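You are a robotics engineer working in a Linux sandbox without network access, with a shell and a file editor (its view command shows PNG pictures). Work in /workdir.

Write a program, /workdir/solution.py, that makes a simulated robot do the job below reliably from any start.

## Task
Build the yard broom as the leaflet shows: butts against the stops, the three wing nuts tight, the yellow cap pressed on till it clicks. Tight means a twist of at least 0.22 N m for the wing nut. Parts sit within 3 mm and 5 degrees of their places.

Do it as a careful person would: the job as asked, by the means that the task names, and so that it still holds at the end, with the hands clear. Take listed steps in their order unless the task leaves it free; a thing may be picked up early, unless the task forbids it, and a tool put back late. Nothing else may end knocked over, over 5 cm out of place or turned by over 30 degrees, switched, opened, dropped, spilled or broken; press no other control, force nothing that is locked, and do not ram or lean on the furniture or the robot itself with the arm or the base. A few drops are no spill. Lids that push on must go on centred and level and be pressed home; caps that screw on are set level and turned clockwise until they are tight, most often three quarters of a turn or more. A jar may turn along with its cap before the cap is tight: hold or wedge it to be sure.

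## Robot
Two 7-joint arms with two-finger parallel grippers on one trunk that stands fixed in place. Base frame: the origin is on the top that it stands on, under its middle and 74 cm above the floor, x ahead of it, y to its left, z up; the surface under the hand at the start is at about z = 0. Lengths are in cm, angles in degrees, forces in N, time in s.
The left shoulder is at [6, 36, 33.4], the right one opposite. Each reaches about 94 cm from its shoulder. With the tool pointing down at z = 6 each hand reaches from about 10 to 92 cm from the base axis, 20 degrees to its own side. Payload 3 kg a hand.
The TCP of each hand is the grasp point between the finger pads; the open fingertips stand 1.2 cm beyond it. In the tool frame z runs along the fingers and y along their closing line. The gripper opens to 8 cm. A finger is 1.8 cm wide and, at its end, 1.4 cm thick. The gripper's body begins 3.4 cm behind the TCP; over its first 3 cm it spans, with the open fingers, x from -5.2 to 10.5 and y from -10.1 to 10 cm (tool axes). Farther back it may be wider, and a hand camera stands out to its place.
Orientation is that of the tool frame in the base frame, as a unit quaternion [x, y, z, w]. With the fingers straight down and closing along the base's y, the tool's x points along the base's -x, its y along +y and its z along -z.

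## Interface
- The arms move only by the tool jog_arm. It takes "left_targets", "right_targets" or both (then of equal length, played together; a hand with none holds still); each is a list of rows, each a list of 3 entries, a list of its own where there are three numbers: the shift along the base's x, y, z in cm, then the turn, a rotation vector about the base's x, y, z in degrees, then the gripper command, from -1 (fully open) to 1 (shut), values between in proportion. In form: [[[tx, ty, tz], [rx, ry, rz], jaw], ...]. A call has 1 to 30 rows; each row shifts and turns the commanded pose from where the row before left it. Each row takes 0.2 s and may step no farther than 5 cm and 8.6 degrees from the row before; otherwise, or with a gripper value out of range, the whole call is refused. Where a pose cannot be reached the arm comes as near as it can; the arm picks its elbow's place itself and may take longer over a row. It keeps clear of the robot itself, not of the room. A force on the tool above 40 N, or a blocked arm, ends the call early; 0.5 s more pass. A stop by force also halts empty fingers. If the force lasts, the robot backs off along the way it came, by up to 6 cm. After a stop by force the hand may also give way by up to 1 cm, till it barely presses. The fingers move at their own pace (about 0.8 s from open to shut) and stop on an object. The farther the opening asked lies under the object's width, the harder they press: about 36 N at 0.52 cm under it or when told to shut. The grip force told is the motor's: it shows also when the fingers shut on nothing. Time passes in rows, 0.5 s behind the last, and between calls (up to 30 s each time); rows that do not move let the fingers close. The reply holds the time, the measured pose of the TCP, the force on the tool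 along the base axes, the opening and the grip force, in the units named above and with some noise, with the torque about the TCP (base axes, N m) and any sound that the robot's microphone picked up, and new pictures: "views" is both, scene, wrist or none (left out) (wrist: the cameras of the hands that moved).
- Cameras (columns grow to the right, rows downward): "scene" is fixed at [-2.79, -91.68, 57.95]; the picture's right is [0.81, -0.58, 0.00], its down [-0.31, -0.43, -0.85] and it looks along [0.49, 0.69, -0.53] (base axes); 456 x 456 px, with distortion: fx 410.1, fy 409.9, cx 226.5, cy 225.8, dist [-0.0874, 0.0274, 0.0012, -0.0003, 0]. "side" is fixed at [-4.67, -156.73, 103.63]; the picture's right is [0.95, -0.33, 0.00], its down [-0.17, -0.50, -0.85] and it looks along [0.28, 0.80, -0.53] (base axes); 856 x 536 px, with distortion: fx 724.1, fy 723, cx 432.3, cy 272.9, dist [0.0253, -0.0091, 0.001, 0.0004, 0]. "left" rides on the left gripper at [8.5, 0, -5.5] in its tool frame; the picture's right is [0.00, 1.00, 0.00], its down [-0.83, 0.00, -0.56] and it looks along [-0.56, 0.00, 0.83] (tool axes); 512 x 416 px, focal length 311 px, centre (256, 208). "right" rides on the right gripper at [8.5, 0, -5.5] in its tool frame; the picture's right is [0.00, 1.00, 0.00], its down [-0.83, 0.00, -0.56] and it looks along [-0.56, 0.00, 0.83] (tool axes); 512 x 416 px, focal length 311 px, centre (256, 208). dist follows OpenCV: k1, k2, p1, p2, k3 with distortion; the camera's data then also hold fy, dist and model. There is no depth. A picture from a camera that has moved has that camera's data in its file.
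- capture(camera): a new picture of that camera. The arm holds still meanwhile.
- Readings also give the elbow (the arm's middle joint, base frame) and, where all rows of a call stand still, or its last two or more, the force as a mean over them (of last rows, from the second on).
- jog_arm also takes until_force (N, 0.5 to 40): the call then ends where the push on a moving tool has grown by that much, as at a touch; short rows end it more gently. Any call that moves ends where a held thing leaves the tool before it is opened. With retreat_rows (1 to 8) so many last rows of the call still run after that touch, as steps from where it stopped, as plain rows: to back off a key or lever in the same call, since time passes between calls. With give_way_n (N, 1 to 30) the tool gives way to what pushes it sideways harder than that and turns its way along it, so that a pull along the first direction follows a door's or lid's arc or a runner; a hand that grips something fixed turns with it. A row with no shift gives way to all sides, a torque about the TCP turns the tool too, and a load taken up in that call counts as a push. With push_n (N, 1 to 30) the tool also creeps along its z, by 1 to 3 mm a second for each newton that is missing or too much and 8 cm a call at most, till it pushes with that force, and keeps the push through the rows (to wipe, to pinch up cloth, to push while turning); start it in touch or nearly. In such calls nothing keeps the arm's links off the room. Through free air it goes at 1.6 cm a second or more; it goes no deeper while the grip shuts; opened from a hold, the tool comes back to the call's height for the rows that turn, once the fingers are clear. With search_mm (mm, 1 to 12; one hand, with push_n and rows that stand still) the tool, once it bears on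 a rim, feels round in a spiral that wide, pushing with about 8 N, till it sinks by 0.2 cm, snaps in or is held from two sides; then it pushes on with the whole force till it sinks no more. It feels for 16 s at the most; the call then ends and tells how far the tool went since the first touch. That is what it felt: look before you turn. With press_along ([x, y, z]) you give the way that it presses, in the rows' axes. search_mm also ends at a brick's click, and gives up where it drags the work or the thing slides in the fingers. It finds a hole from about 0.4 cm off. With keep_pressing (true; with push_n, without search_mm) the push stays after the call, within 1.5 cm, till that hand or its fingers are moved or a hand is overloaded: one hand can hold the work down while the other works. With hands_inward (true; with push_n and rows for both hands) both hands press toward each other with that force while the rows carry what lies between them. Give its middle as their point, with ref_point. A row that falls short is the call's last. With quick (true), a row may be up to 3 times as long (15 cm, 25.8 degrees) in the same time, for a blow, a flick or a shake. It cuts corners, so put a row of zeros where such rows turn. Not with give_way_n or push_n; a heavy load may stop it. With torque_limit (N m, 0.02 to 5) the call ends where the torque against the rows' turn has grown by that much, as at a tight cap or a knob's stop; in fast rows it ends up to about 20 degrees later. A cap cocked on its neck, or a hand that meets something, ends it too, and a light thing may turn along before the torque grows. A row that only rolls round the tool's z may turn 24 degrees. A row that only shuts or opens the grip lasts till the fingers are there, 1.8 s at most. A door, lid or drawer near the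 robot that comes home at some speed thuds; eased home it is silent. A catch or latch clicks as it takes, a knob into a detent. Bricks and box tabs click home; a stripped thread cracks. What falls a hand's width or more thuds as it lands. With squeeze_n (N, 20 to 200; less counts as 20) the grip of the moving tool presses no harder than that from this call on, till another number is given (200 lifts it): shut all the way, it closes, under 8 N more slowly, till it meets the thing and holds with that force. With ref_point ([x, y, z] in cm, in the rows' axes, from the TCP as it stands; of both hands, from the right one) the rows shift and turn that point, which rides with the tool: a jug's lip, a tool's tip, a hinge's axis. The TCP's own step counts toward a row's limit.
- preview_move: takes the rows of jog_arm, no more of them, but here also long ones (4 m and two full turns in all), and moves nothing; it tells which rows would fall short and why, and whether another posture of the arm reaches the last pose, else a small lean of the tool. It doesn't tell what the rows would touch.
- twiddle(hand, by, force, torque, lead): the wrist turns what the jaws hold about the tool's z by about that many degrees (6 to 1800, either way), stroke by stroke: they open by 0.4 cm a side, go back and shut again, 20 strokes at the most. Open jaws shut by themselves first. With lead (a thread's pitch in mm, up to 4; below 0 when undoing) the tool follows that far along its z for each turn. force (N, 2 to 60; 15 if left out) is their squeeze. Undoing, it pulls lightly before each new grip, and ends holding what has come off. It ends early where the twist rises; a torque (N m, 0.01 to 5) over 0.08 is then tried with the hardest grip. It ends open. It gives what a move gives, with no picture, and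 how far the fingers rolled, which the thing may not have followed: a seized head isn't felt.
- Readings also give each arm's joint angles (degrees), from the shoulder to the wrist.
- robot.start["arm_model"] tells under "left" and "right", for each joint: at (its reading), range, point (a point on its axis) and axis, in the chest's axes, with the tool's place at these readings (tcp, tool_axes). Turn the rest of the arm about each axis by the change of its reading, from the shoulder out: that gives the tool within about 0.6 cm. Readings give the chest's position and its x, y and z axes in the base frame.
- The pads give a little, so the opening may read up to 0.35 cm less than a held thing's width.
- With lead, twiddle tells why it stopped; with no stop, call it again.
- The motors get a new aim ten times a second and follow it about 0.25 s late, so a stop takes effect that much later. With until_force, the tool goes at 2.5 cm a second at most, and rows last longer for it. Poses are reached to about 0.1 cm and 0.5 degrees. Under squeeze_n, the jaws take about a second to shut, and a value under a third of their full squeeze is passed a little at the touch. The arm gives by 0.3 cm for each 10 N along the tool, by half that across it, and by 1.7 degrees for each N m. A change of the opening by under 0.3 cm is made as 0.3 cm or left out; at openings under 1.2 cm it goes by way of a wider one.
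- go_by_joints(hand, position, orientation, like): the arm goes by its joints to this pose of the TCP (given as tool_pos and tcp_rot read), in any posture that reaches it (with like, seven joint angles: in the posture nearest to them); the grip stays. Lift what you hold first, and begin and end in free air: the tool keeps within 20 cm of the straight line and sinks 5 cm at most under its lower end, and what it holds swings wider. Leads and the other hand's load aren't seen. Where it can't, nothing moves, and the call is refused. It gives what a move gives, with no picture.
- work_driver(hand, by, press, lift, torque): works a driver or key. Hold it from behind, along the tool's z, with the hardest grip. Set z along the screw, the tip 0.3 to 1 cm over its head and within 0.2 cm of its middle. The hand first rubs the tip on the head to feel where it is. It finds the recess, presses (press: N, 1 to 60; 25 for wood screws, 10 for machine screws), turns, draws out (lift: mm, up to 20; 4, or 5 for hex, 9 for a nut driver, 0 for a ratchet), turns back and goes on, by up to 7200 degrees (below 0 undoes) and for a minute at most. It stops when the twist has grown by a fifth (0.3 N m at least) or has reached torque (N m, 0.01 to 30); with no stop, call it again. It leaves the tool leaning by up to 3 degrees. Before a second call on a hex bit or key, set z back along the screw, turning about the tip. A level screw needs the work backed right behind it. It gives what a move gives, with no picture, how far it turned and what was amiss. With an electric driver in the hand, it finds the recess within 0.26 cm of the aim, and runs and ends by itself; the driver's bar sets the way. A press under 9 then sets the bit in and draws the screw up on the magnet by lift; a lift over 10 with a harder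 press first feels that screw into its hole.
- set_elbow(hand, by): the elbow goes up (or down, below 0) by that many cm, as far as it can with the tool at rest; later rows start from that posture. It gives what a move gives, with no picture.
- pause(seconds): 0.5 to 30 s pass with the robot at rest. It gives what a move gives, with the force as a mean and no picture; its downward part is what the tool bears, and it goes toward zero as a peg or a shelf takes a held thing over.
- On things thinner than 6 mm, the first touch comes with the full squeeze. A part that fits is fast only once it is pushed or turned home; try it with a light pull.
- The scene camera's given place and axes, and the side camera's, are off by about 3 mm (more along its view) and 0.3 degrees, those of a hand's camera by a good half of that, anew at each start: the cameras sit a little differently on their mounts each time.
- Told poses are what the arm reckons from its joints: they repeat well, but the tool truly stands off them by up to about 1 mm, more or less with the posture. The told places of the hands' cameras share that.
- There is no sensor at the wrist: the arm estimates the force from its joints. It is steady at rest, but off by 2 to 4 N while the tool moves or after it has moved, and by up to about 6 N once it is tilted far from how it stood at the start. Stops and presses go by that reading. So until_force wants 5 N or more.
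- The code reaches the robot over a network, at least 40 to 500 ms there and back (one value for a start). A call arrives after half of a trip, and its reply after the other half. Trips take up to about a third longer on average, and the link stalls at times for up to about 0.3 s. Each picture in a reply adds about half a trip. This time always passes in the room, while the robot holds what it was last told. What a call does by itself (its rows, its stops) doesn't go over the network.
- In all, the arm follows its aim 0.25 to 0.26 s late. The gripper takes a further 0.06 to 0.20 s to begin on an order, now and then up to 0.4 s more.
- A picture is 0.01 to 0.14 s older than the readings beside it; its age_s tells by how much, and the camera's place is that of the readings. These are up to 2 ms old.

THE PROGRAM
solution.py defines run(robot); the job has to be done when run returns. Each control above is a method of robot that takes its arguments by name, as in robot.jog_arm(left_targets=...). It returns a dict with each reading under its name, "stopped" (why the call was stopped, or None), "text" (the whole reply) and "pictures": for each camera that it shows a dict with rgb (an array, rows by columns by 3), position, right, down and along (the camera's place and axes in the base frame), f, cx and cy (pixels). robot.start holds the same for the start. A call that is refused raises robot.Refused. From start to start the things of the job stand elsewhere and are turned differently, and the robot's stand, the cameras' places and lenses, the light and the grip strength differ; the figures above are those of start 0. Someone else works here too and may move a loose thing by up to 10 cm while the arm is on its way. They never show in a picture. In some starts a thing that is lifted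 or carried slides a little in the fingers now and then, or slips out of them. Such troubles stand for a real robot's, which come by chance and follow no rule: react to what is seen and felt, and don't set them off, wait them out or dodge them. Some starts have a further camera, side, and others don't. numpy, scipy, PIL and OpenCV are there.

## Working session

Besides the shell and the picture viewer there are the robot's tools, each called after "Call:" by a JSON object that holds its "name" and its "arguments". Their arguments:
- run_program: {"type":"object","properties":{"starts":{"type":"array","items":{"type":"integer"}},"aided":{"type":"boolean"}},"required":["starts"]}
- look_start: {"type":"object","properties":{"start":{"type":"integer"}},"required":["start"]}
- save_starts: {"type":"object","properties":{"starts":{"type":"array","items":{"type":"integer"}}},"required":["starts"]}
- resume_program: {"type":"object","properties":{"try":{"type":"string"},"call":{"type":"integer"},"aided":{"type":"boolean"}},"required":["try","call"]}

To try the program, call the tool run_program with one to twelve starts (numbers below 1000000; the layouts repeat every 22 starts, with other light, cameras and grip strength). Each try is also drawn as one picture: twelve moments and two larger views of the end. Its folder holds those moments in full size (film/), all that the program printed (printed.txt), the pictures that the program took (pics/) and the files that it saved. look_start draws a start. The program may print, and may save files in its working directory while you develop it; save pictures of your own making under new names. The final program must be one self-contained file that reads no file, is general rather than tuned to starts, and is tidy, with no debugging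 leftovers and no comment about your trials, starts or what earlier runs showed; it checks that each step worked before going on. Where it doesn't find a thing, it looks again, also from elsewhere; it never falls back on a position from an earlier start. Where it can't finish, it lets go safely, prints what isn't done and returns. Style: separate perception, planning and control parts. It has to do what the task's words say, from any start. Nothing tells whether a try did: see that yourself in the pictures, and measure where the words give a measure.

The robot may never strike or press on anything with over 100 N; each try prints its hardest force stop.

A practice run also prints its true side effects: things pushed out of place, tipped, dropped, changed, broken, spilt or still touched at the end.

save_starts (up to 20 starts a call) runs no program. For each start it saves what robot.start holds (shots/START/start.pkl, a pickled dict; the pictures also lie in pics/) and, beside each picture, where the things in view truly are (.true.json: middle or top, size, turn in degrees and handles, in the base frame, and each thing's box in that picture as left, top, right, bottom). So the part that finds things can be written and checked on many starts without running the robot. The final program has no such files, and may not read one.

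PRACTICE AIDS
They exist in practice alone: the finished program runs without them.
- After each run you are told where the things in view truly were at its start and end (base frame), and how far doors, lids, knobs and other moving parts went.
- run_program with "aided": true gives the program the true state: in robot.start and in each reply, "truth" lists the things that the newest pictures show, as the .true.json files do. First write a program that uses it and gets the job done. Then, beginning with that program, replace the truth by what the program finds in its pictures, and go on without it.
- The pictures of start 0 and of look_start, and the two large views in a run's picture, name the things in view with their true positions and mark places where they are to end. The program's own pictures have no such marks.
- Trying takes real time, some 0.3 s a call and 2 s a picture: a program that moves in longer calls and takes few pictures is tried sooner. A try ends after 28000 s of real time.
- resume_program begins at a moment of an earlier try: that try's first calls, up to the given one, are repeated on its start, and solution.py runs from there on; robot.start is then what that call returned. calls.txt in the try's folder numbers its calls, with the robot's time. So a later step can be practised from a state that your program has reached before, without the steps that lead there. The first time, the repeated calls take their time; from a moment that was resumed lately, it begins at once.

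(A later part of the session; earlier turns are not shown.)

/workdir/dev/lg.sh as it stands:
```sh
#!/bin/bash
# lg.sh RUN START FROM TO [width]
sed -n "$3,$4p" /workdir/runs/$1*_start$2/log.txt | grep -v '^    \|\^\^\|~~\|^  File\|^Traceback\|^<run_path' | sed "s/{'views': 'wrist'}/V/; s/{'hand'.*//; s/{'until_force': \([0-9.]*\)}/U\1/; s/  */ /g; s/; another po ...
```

```bash
cd /workdir && n=$(grep -n "^NEXT cap.* IN" runs/040_start37/log.txt | head -1 | cut -d: -f1); bash dev/lg.sh 040 37 $((n+22)) 1516 190
```

```text
 #1141 1660.5 L3 [44.86 27.69 7.7 ] [-72.4 0.3 -0.4] F[-0.8 -0.7 -0.1] Mz0.16 w2.65 e1 
 #1142 1661.6 L3 [44.86 30.34 7.37] [-48.4 -0.4 0.1] F[1.2 0.5 0. ] Mz0.08 w2.65 e0 
 #1143 1662.8 L3 [45.03 33.1 7.03] [-24.7 -0.1 -0.2] F[-0.9 1.1 -0.2] Mz0.1 w2.65 e-0 
 #1144 1664.0 L3 [45.07 35.71 6.81] [-1. 0.1 -0.1] F[ 0.6 0.6 -0.8] Mz0.12 w2.65 e-1 
 #1145 1665.2 L3 [45.12 38.35 6.4 ] [22.8 -0.4 0.1] F[-0.7 -0.5 -0.2] Mz0.18 w2.65 e-2 
 #1146 1666.3 L3 [45.21 41.1 6.06] [46.7 0.2 0.1] F[-0.8 0.7 0.1] Mz0.13 w2.65 e-3 
 #1147 1667.5 L3 [45.32 43.72 5.76] [70.5 -0.5 0.1] F[-1.1 -1.1 -0.6] Mz0.18 w2.65 e-4 
 #1148 1668.3 L1 [45.35 43.82 5.72] [70.4 0.1 -0.1] F[-1. -0.9 0.1] Mz0.17 w2.65 e-4 
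 #1150 1674.5 R26 [31.33 0.6 14.03] [145. -0.1 0.1] F[ 2.1 -0.9 -1.9] Mz-0.18 w3.78 e-1 
 #1151 1676.2 go_by_joints R0 [31.35 0.6 14.1 ] [144.9 -0.1 0.1] F[ 1.3 0.1 -2.6] Mz-0.21 w3.78 e-0 
 #1152 1677.4 R3 [31.63 5.52 11.68] [160.4 -0.2 -0. ] F[ 0.9 -0.2 -2.2] Mz-0.21 w3.78 e-1 
 #1153 1678.2 R1 [31.62 5.52 11.66] [160.4 -0.2 -0. ] F[ 0.8 -0.3 -2.5] Mz-0.23 w3.78 e-1 V 
refit cover (33.00,9.17,2.80 y70.4 t0.0,0.0) -> (33.01,9.16,2.69 y70.6 t0.1,0.0) 0.82 0.87
 #1154 1679.3 R2 [31.68 5.45 7.76] [160.4 0.2 -0.1] F[ 2.2 0.5 -1. ] Mz-0.19 w3.78 e-1 
 #1155 1681.9 R10 [31.7 5.42 4.57] [160.4 0.2 -0.1] F[ 1.1 0.8 -1.2] Mz-0.12 w3.78 e-1 U8.0 
 #1156 1683.2 R1 [31.7 5.43 4.59] [160.4 0.2 -0.1] F[0.7 0. 0.3] Mz-0.04 w1.99 e-1 
width 1.99 expected 2.0
 #1157 1684.0 L1 [45.17 43.77 5.23] [70.9 -0.4 0. ] F[-0.1 0.9 0.1] Mz0.14 w2.65 e-4 
 #1158 1684.8 L1 [45.15 43.75 5.23] [70.9 -0.4 0. ] F[-0.1 0.9 0.2] Mz0.13 w2.65 e-4 V 
spigot (44.46,41.57,1.52 y70.6 t-0.2,0.0) -> (44.52,41.56,1.41 y70.4 t-0.4,-0.0) 0.74 0.92 in head (1.39,-0.00,1.65 y-0.1 t-0.4,-0.0)
 #1159 1685.6 L1 [45.16 43.75 5.23] [70.9 -0.4 0. ] F[-0.1 1. 0.1] Mz0.14 w2.65 e-4 V 
in hand cap [-0.02 -0. 0.05] [ 0. 0.72 -0.01] 1.0 1.0
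 #1160 1687.3 L5 [45.08 43.17 2.22] [70.5 0.1 -0.1] F[-0.8 2.2 0.4] Mz0.13 w2.65 e-4 
 #1161 1688.6 L4 [45.1 43.2 1.7] [70.5 0.1 -0.1] F[0. 1. 0.5] Mz0.2 w2.65 e-4 U6.0 
 #1162 1691.7 L15 [44.87 42.39 1.78] [70.5 -0.1 -0.1] F[-0.2 3.3 0.5] Mz0.02 w2.65 e-4 U8.0 stopped in row 12 (left hand): the force on the tool changed by as much as was asked; the commande
 #1163 1693.3 L5 [44.79 42.3 1.77] [70.5 -0.1 -0.1] F[ 1.1 2.4 -0.3] Mz0.09 w2.65 e-4 U8.0 stopped in row 5 (left hand): the force on the tool changed by as much as was asked; the commanded 
blocked 0.34287228758342536 n about the tool's z of: [320.0, -110.0]
chest position: [0.02, 0.01, 33.4]
chest axes: [[1.0, 0.0, 0.0], [0.0, 1.0, 0.0], [0.0, 0.0, 1.0]]
stopped in row 5 (left hand): the force on the tool changed by as much as was asked; the commanded pose now lies on the row's line, as far along as the tool got
 #1164 1694.0 L1 [44.8 42.32 1.74] [70.5 -0.1 -0.1] F[1.1 2.7 1. ] Mz0.13 w2.65 e-4 V 
 #1165 1697.7 L2 [44.2 40.59 1.87] [70.8 0.7 -0.4] F[ 1. 2.5 -0.4] Mz0.12 w2.65 e-4 {'push_n': 12, 'search_mm': 3, 'press_along': [-0.33462299372848, -0.94232423405364, 0.007244997129763738]
searched 2.1328837503306843 17.9, -99.2]
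right_elbow: [17.49, -19.71, 59.31]
left joints allow a turn about the tool's z of: [320.0, -100.0]
the left tool went since the first touch: [-0.58, -1.68, 0.13]
chest position: [0.02, 0.01, 33.4]
chest axes: [[1.0, 0.0, 0.0], [0.0, 1.0, 0.0], [0.0, 0.0, 1.0]]
stopped in row 2 (left hand): it sank and bears again, or is held from two sides; the commanded pose is now the measured one
 #1166 1698.4 L1 [44.21 40.59 1.87] [70.8 0.6 -0.4] F[ 1. 2.3 -0.7] Mz0.12 w2.65 e-4 V 
 #1167 1699.6 L2 [44.2 40.54 1.89] [70.9 0.7 -0.4] F[ 2. 6.8 -1.3] Mz0.04 w2.65 e-4 U12 
pushed 12 -0.1781512364175839 [ 2. 6.8 -1.3] None
 #1168 1701.2 L1 [44.2 40.55 1.89] [70.8 0.6 -0.4] F[ 0.1 1.1 -1.1] Mz0.07 w4.17 e-4 
 #1169 1702.5 L4 [44.14 40.39 8.81] [70.8 0.6 -0.3] F[ 0.4 1.7 -0.2] Mz0.09 w4.17 e-2 
 #1171 1704.3 go_by_joints L0 [44.12 40.4 8.81] [70.9 0.7 -0.4] F[-0.7 0.7 -0.8] Mz0.09 w4.17 e-0 
 #1172 1705.4 L3 [45.79 41.81 10.39] [60.6 -9.8 -0.2] F[-0.5 0.6 -1.1] Mz0.14 w7.96 e-0 
 #1173 1706.6 L3 [47.25 43.33 11.94] [ 51. -19.9 0.2] F[-0.6 -0.4 -1. ] Mz0.16 w7.96 e-0 
 #1174 1707.3 L1 [47.26 43.32 11.95] [ 51. -19.9 0.2] F[-0.6 -0.5 -0.8] Mz0.15 w7.96 e-0 V 
refit grip (40.18,29.31,1.59 y71.0 t-0.2,0.0) -> (40.20,29.13,1.59 y71.0 t-0.2,0.0) 0.89 1.0
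on handle cap (0.11,-0.06,-0.00 y-0.0 t0.0,-0.0) 0.77 0.64
 #1176 1709.2 L3 [46.53 44.19 8.86] [ 60.8 -10.2 -0.1] F[-0.5 -0.1 0.6] Mz0.12 w0.0 e-1 
 #1177 1710.4 L3 [45.81 44.89 5.78] [70.4 -0. 0.2] F[0.2 0.5 0.7] Mz0.11 w0.0 e-1 
 #1178 1712.0 L5 [45.73 44.9 4.78] [70.3 0.4 0.1] F[-0.2 1.1 1.4] Mz0.17 w0.0 e-1 
 #1179 1714.3 L9 [45.74 44.87 1.8 ] [70.3 0.4 0.1] F[-0.5 1.5 0.8] Mz0.04 w0.0 e-1 U8.0 
 #1180 1719.3 L22 [45.36 43.53 1.95] [70.7 0.8 -0.3] F[ 6.9 18.6 -0.2] Mz0.14 w0.0 e-2 U22 {'heard': 'snap'}
pressed 22 [-0.39 -1.39 0.15] [ 6.9 18.6 -0.2] snap
 #1181 1720.0 L1 [45.36 43.52 1.95] [70.7 0.8 -0.3] F[ 7.2 18.4 -0.1] Mz0.14 w0.0 e-2 V 
 #1182 1720.8 L1 [45.42 44.3 1.64] [70.1 -0.7 0.2] F[0.5 0. 0.3] Mz0.05 w0.0 e-1 
 #1183 1722.3 L4 [45.42 44.36 8.7 ] [70.1 -0.7 0.2] F[ 0.1 0.7 -1.7] Mz0.12 w0.0 e-1 
 #1185 1724.2 L3 [46.42 43.72 10.24] [ 59.9 -10.2 0.2] F[-0.2 1.3 -1.9] Mz0.15 w8.0 e-1 
 #1186 1725.3 L3 [47.32 43.11 12.04] [ 50. -20. -0.2] F[-0.2 1.5 -1.5] Mz0.14 w8.0 e-1 
 #1187 1726.1 L1 [47.32 43.12 12.05] [ 50. -20. -0.2] F[-0.2 1.4 -1.5] Mz0.14 w8.0 e-1 V 
refit grip (40.20,29.13,1.59 y71.0 t-0.2,0.0) -> (40.16,28.91,1.59 y71.2 t-0.2,0.0) 0.77 0.83
on handle cap (0.10,-0.05,0.00 y0.1 t0.0,-0.0) 0.86 0.82
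 #1189 1728.0 L3 [46.52 43.92 8.85] [60.4 -9.8 0.1] F[ 0.9 -0.3 2.7] Mz0.17 w0.0 e-1 
 #1190 1729.2 L3 [45.69 44.74 5.82] [70.6 -0.1 -0.1] F[0.2 1.1 0.3] Mz0.17 w0.0 e-2 
 #1191 1730.7 L5 [45.68 44.72 4.77] [70.5 -0.2 -0.1] F[0.9 0.8 0.2] Mz0.2 w0.0 e-2 
 #1192 1733.1 L9 [45.7 44.74 1.73] [70.5 -0.2 -0.1] F[-0.1 0.8 0.6] Mz0.13 w0.0 e-2 U8.0 
 #1193 1738.0 L22 [45.31 43.44 1.84] [71. 0.2 -0.1] F[ 7.7 21.8 -0.8] Mz0.09 w0.0 e-2 U30 
pressed 30 [-0.38 -1.27 0.05] [ 7.7 21.8 -0.8] None
 #1194 1738.8 L1 [45.31 43.42 1.84] [71. 0.2 -0.1] F[ 7.7 21.3 -0.8] Mz0.09 w0.0 e-2 V 
 #1195 1739.6 L1 [45.43 43.95 1.71] [69.9 -0.3 0. ] F[-0.9 1.1 0.4] Mz0.21 w0.0 e-2 
 #1196 1741.0 L4 [45.37 44. 8.79] [70. -0.3 0. ] F[-0.2 1.3 -0.5] Mz0.07 w0.0 e-1 
 #1198 1743.0 L3 [46.25 43.48 10.32] [ 59.7 -10.3 0.1] F[-0.4 0.6 0. ] Mz0.13 w8.0 e-1 
 #1199 1744.2 L3 [47.33 42.9 11.93] [ 50.5 -19.9 0.4] F[-1.4 0.8 -1.7] Mz0.15 w8.0 e-1 
 #1200 1744.9 L1 [47.34 42.9 11.93] [ 50.5 -19.8 0.3] F[-1.4 0.9 -1.8] Mz0.15 w8.0 e-1 V 
refit grip (40.16,28.91,1.59 y71.2 t-0.2,0.0) -> (40.14,28.89,1.60 y71.1 t-0.2,0.0) 0.79 0.92
on handle cap (0.14,-0.05,-0.00 y-0.0 t0.0,-0.0) 0.82 0.73
 #1202 1747.0 L3 [46.49 43.8 8.9 ] [ 60.4 -10.1 0.3] F[-1. 0.8 1. ] Mz0.11 w0.0 e-1 
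 #1203 1748.2 L3 [45.71 44.74 5.72] [70.3 -0.2 -0.3] F[-0.4 0.3 1.1] Mz0.09 w0.0 e-2 
 #1204 1749.8 L5 [45.73 44.85 4.85] [70.2 0.3 0.1] F[-1.2 0.6 0.5] Mz0.14 w0.0 e-2 
 #1205 1752.1 L9 [45.74 44.85 1.78] [70.2 0.3 0.1] F[-0.2 1. 1.2] Mz0.13 w0.0 e-2 U8.0 
 #1206 1757.1 L22 [45.33 43.52 1.82] [70.7 0.7 -0.2] F[ 5.8 20. 0.2] Mz0.08 w0.0 e-2 U37 
pressed 37 [-0.38 -1.24 0.03] [ 5.8 20. 0.2] None
 #1207 1757.8 L1 [45.32 43.49 1.83] [70.7 0.7 -0.2] F[ 7.2 18.8 -2.2] Mz0.12 w0.0 e-2 V 
 #1208 1758.6 L1 [45.49 44.05 1.79] [70.1 -0.3 0.1] F[0. 1.1 0.1] Mz0.1 w0.0 e-2 
 #1209 1760.0 L4 [45.42 44.1 8.69] [70.1 -0.3 0.1] F[-0.2 0.9 -1.3] Mz0.17 w0.0 e-1 
 #1211 1762.0 L3 [46.37 43.54 10.43] [ 59.9 -10.4 0.2] F[-0.6 0.8 -2.4] Mz0.12 w8.0 e-1 
 #1212 1763.2 L3 [47.24 42.91 11.88] [ 49.8 -19.8 -0.1] F[-1.1 1.5 -2.2] Mz0.14 w8.0 e-1 
 #1213 1764.0 L1 [47.24 42.91 11.88] [ 49.9 -19.7 -0.1] F[-1.1 1.5 -2.1] Mz0.14 w8.0 e-1 V 
refit grip (40.14,28.89,1.60 y71.1 t-0.2,0.0) -> (40.10,28.93,1.60 y71.1 t-0.2,0.0) 0.85 0.92
on handle cap (0.14,-0.05,0.01 y-0.0 t0.0,-0.0) 0.75 0.59
TROUBLE the cap does not go home
```

```bash
cd /workdir && grep -o "'heard': '[^']*'" runs/040*/log.txt | sed 's/runs.040_start//; s/.log.txt//' | sort | uniq -c | tr '\n' ';'; echo; grep -h "^pressed\|^on handle\|^pushed\|^searched\|^blocked" runs/040_start44/log.txt | head -14 | cut -c1-100; echo; grep -n "^pressed\|^on handle\|^pushed\|^searched\|^blocked\|^spigot\|TROUBLE" runs/040_start42/log.txt | sed -n '/spigot/,$p' | head -24 | cut -c1-170; grep -h "^askew\|^tight after" runs/040_start{37,42,44}/log.txt | cut -c1-120
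```

```text
      1 37:'heard': 'snap';      1 39:'heard': 'thud';      1 44:'heard': 'snap';
pushed 10 -0.055977503115371974 [-1.6 -1.7  1. ] None
pushed 25 -0.5915975136488214 [  2.5 -23.4   0.4] None
on handle grip (0.00,-0.03,0.04 y-0.1 t0.0,0.0) 0.97 0.95
pushed 12 0.04042604383899828 [  0.  -11.7  -1.4] None
on handle cap (0.16,-0.00,-0.01 y0.1 t-0.0,-0.0) 0.68 0.55
pressed 22 [-0.13  1.6   0.02] [ -0.1 -21.    1.3] snap
on handle cap (0.08,0.02,-0.01 y0.1 t-0.0,-0.0) 0.86 0.82
pressed 30 [-0.1   1.44  0.01] [  0.7 -25.9  -1.3] None
on handle cap (0.10,0.01,-0.01 y0.0 t-0.0,-0.0) 0.82 0.73
pressed 37 [-0.12  1.44 -0.04] [  0.8 -24.4  -1.8] None
on handle cap (0.11,0.02,-0.01 y0.0 t-0.0,-0.0) 0.8 0.68
on handle cap (0.13,0.02,-0.01 y-0.0 t-0.0,-0.0) 0.77 0.64
pressed 22 [-0.07  1.38  0.05] [-0.3 -3.1 -0.5] None
on handle cap (0.02,0.02,-0.01 y0.2 t-0.0,-0.0) 0.91 0.91

1403:spigot (39.58,59.16,1.65 y90.0 t0.0,0.0) -> (38.84,59.05,1.58 y91.3 t-0.1,0.0) 0.74 0.64 in head (1.00,-0.00,1.65 y1.3 t-0.1,0.0)
1412:pushed 10 0.009975017886908688 [ 0.2  2.2 -0.4] None
1414:pushed 25 -0.5316974330884108 [-0.9 18.8 -1. ] None
1419:spigot (38.84,59.05,1.58 y91.3 t-0.1,0.0) -> (38.75,59.08,1.58 y91.4 t-0.1,0.0) 0.67 0.93 in head (1.03,-0.00,1.65 y1.4 t-0.1,0.0)
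1420:on handle grip (2.15,0.06,-0.01 y0.0 t0.0,0.0) 0.44 0.08
1437:spigot (38.75,59.08,1.58 y91.4 t-0.1,0.0) -> (38.68,56.97,1.61 y91.7 t-0.1,0.0) 0.88 0.93 in head (-1.08,-0.06,1.65 y1.7 t-0.1,0.0)
1438:on handle grip (2.28,-0.09,-0.01 y-0.0 t0.0,-0.0) 0.56 0.33
1453:spigot (38.68,56.97,1.61 y91.7 t-0.1,0.0) -> (38.85,55.30,1.64 y91.4 t-0.0,0.0) 0.93 0.93 in head (-2.75,-0.10,1.65 y1.4 t-0.0,0.0)
1454:on handle grip (2.48,-0.13,-0.00 y0.0 t0.0,-0.0) 0.4 0.08
1467:spigot (38.85,55.30,1.64 y91.4 t-0.0,0.0) -> (38.77,55.28,1.65 y91.6 t-0.0,0.0) 0.9 0.86 in head (-2.77,-0.11,1.65 y1.6 t-0.0,0.0)
1468:on handle grip (2.24,-0.20,0.00 y0.3 t0.0,-0.0) 0.53 0.42
1469:TROUBLE the grip does not go home
1495:TROUBLE the cover is not where it was
1539:spigot (38.98,51.47,1.65 y93.0 t-0.0,0.0) -> (37.47,50.43,1.65 y95.8 t-0.0,0.0) 0.02 0.0 in head (-3.69,-0.18,1.65 y4.4 t-0.0,0.0)
1540:on handle grip (3.79,-0.03,-0.05 y-0.0 t0.0,-0.0) 0.57 0.75
1556:spigot (38.98,51.47,1.65 y93.0 t-0.0,0.0) -> (38.94,52.82,1.65 y92.9 t-0.0,0.0) 0.93 0.86 in head (-1.41,-0.07,1.65 y1.5 t-0.0,0.0)
1557:on handle grip (0.06,-0.15,-0.05 y0.6 t0.0,-0.0) 0.6 0.73
1610:TROUBLE the right hand has no clear way
1643:TROUBLE the right arm was held up: out of reach
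1668:TROUBLE the right arm was held up: out of reach
1693:TROUBLE the right arm was held up: out of reach
1718:TROUBLE the right arm was held up: out of reach
1743:TROUBLE the right arm was held up: out of reach
1768:TROUBLE the right arm was held up: out of reach
askew 0.3604338797000288
tight after 2 61.065720040331826 [ 0.13 -0.03 -0.23] 1.36 (33.07,9.30,0.00 y71.0 t0.0,0.0)
tight after 3 55.981469099068846 [ 0.27  0.02 -0.19] 1.36 (33.21,9.23,0.00 y70.8 t0.0,0.0)
tight after 2 34.29940872239035 [0.12 0.   0.13] 1.4 (33.19,9.29,0.00 y70.8 t0.0,0.0)
tight after 0 33.232531750303934 [ 0.13  0.26 -0.09] 1.36 (33.18,9.20,0.00 y70.7 t0.0,0.0)
tight after 0 33.48357652304561 [-0.07  0.21 -0.08] 1.36 (33.19,9.20,0.00 y70.3 t0.0,0.0)
tight after 0 33.92494878639184 [0.1  0.05 0.23] 1.4 (33.13,9.23,0.00 y70.5 t0.0,0.0)
askew 0.28002768987929016
tight after 2 67.71735711958337 [-0.06 -0.04  0.  ] 1.39 (39.53,25.16,0.00 y91.7 t0.0,0.0)
tight after 3 36.16977521502159 [ 0.01 -0.04 -0.22] 1.38 (39.69,25.14,0.00 y90.7 t0.0,0.0)
tight after 2 31.980273287288185 [-0.01 -0.17  0.25] 1.39 (39.72,25.18,0.00 y90.6 t0.0,0.0)
tight after 0 34.24035089069173 [-0.29 -0.11 -0.02] 1.38 (39.69,25.19,0.00 y90.3 t0.0,0.0)
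tight after 0 33.8429357691376 [-0.16  0.02 -0.01] 1.38 (39.70,25.11,0.00 y90.4 t0.0,0.0)
tight after 0 33.474240555369704 [-0.17 -0.04  0.43] 1.43 (39.64,25.15,0.00 y90.1 t0.0,0.0)
askew 1.1379195310566175
tight after 2 69.1551692276673 [ 0.43 -0.21 -0.02] 1.41 (33.63,-1.25,0.00 y-84.1 t0.0,0.0)
tight after 3 61.40938894463551 [ 0.35 -0.03 -0.1 ] 1.39 (33.70,-1.24,0.00 y-85.1 t0.0,0.0)
tight after 2 42.44301300932186 [0.32 0.09 0.21] 1.42 (33.66,-1.13,0.00 y-85.0 t0.0,0.0)
tight after 0 33.29471336331696 [0.25 0.14 0.53] 1.46 (33.61,-1.11,0.00 y-85.1 t0.0,0.0)
tight after 0 33.50127924975281 [ 0.13 -0.05  0.08] 1.39 (33.77,-1.15,0.00 y-85.5 t0.0,0.0)
tight after 0 32.9143055115443 [ 0.14 -0.09  0.47] 1.46 (33.72,-1.13,0.00 y-85.6 t0.0,0.0)
```

```bash
cd /workdir && for s in 34 35 37 41 42 43; do grep -B1 "^TROUBLE the \(handle\|cover\) is not where" runs/040_start$s/log.txt | grep refit | sed "s/^/$s /" | cut -c1-130; done; grep -h "^found handle" runs/040*/log.txt; echo; for s in 35 38 40 42 44 45 43; do grep -B1 "^TROUBLE the .* does not lie as it did" runs/040_start$s/log.txt | grep refit | sed "s/^/$s /; s/refit//; s/wing //" | cut -c1-130; done
```

```text
34 refit handle (53.54,-56.08,1.20 y95.0 t0.0,0.0) -> (53.70,-55.83,1.20 y97.6 t0.0,0.0) 0.26 0.22
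35 refit cover (41.94,15.31,2.80 y90.0 t0.0,0.0) -> (41.70,15.30,2.80 y90.4 t0.7,-1.2) 0.39 0.43
37 refit handle (33.29,10.45,1.65 y73.0 t0.0,0.0) -> (34.50,10.45,1.63 y74.9 t0.0,-0.0) 0.19 0.0
41 refit handle (11.64,16.63,1.19 y9.7 t0.0,0.0) -> (13.12,16.93,1.19 y9.0 t0.0,0.0) 0.04 0.75
41 refit handle (3.16,23.18,0.82 y11.9 t1.8,0.1) -> (3.39,23.15,0.82 y12.3 t1.8,0.1) 0.54 0.0
42 refit handle (20.92,25.70,1.21 y3.7 t0.0,0.0) -> (21.04,25.45,1.21 y4.4 t0.0,0.0) 0.61 0.0
42 refit cover (40.10,25.64,2.80 y94.4 t0.0,0.0) -> (39.96,26.36,2.83 y91.9 t0.1,-0.0) 0.38 0.17
42 refit cover (39.58,25.06,2.80 y90.0 t0.0,0.0) -> (40.55,25.10,2.72 y91.0 t0.0,-0.1) 0.17 0.14
43 refit handle (15.34,67.43,1.20 y15.6 t0.0,0.0) -> (15.22,67.55,1.20 y14.7 t0.0,0.0) 0.57 0.0
found handle (52.77,-61.02,1.20 y94.8 t0.0,0.0)
found handle (56.28,-13.51,1.20 y91.0 t0.0,0.0)
found handle (56.36,-13.63,1.20 y91.4 t0.0,0.0)
found handle (1.38,21.86,3.06 y12.5 t1.2,-0.0)
found handle (44.86,31.63,0.92 y-168.7 t5.1,0.4)
found handle (21.14,25.65,1.20 y3.5 t0.0,0.0)
found handle (16.16,67.82,1.20 y15.1 t0.0,0.0)

35  nut (63.11,45.75,0.68 y92.9 t4.7,85.3) -> (63.09,45.77,0.71 y91.4 t0.5,89.3) 0.74 0.71
35  nut (52.91,31.75,1.50 y113.6 t-1.0,89.0) -> (52.98,31.65,1.50 y116.2 t0.6,89.4) 0.74 0.6
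38  nut (62.12,45.47,0.70 y-91.9 t0.6,89.2) -> (62.13,45.52,0.71 y-90.4 t-6.7,83.3) 0.82 0.78
38  nut (62.13,45.52,0.71 y-90.4 t-6.7,83.3) -> (62.14,45.52,0.71 y-90.7 t-0.4,89.3) 0.86 0.85
38  nut (50.51,38.18,1.51 y108.1 t-0.0,89.1) -> (50.52,38.16,1.50 y108.7 t7.8,82.1) 0.79 0.98
38  nut (61.88,30.52,0.70 y-70.3 t-0.6,89.4) -> (61.92,30.42,0.70 y-74.2 t9.2,80.8) 0.62 0.69
38  nut (61.92,30.42,0.70 y-74.2 t9.2,80.8) -> (61.94,30.43,0.70 y-73.3 t1.8,88.2) 0.63 0.67
38  nut (57.11,16.40,0.70 y62.9 t2.8,87.2) -> (57.05,16.28,0.70 y68.5 t1.0,88.9) 0.69 0.58
40  nut (61.60,46.84,0.70 y-44.4 t0.3,89.7) -> (61.63,46.86,0.70 y-44.6 t7.5,82.5) 0.63 0.63
40  nut (60.84,46.49,0.71 y-57.5 t4.1,85.9) -> (60.78,46.46,0.70 y-57.7 t0.5,89.5) 0.76 0.62
40  nut (58.21,35.66,0.70 y8.0 t-0.9,89.1) -> (58.05,35.69,0.70 y12.7 t3.1,86.9) 0.61 0.59
40  nut (58.05,35.69,0.70 y12.7 t3.1,86.9) -> (58.08,35.66,0.70 y12.2 t-3.9,86.1) 0.61 0.67
40  nut (58.08,35.66,0.70 y12.2 t-3.9,86.1) -> (58.05,35.65,0.72 y14.4 t-8.6,81.4) 0.61 0.63
40  nut (58.05,35.65,0.72 y14.4 t-8.6,81.4) -> (58.04,35.59,0.71 y13.4 t2.0,87.9) 0.75 0.68
42  nut (61.47,50.64,0.70 y-60.2 t0.4,89.6) -> (61.48,50.67,0.72 y-58.6 t-7.6,82.4) 0.63 0.69
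42  nut (61.48,50.67,0.72 y-58.6 t-7.6,82.4) -> (61.47,50.68,0.71 y-59.4 t-0.8,89.1) 0.68 0.62
42  nut (61.47,50.68,0.71 y-59.4 t-0.8,89.1) -> (61.53,50.61,0.73 y-62.3 t7.1,82.9) 0.64 0.63
42  nut (61.53,50.61,0.73 y-62.3 t7.1,82.9) -> (61.47,50.68,0.71 y-59.3 t-1.4,88.6) 0.67 0.64
42  nut (61.47,50.68,0.71 y-59.3 t-1.4,88.6) -> (61.48,50.69,0.74 y-58.1 t-6.3,83.7) 0.66 0.63
42  nut (61.48,50.69,0.74 y-58.1 t-6.3,83.7) -> (61.50,50.65,0.70 y-60.0 t-1.3,88.6) 0.64 0.6
42  nut (62.01,35.48,0.71 y-90.2 t-7.0,83.0) -> (61.99,35.47,0.70 y-90.9 t-0.0,89.8) 0.71 0.6
44  nut (43.43,-11.26,0.70 y29.2 t5.1,84.9) -> (43.46,-11.13,0.71 y30.8 t-0.5,89.5) 0.83 0.9
45  shell (31.33,47.10,0.00 y158.5 t0.0,0.0) -> (31.30,46.99,0.01 y158.6 t0.0,0.0) 0.91 0.98
45  nut (57.46,19.36,0.71 y136.0 t1.2,88.6) -> (57.46,19.42,0.70 y135.4 t-0.2,89.5) 0.8 0.75
43  nut (47.50,24.70,0.81 y72.4 t0.0,0.0) -> (47.50,24.65,0.00 y72.9 t0.0,0.0) 0.55 0.39
```

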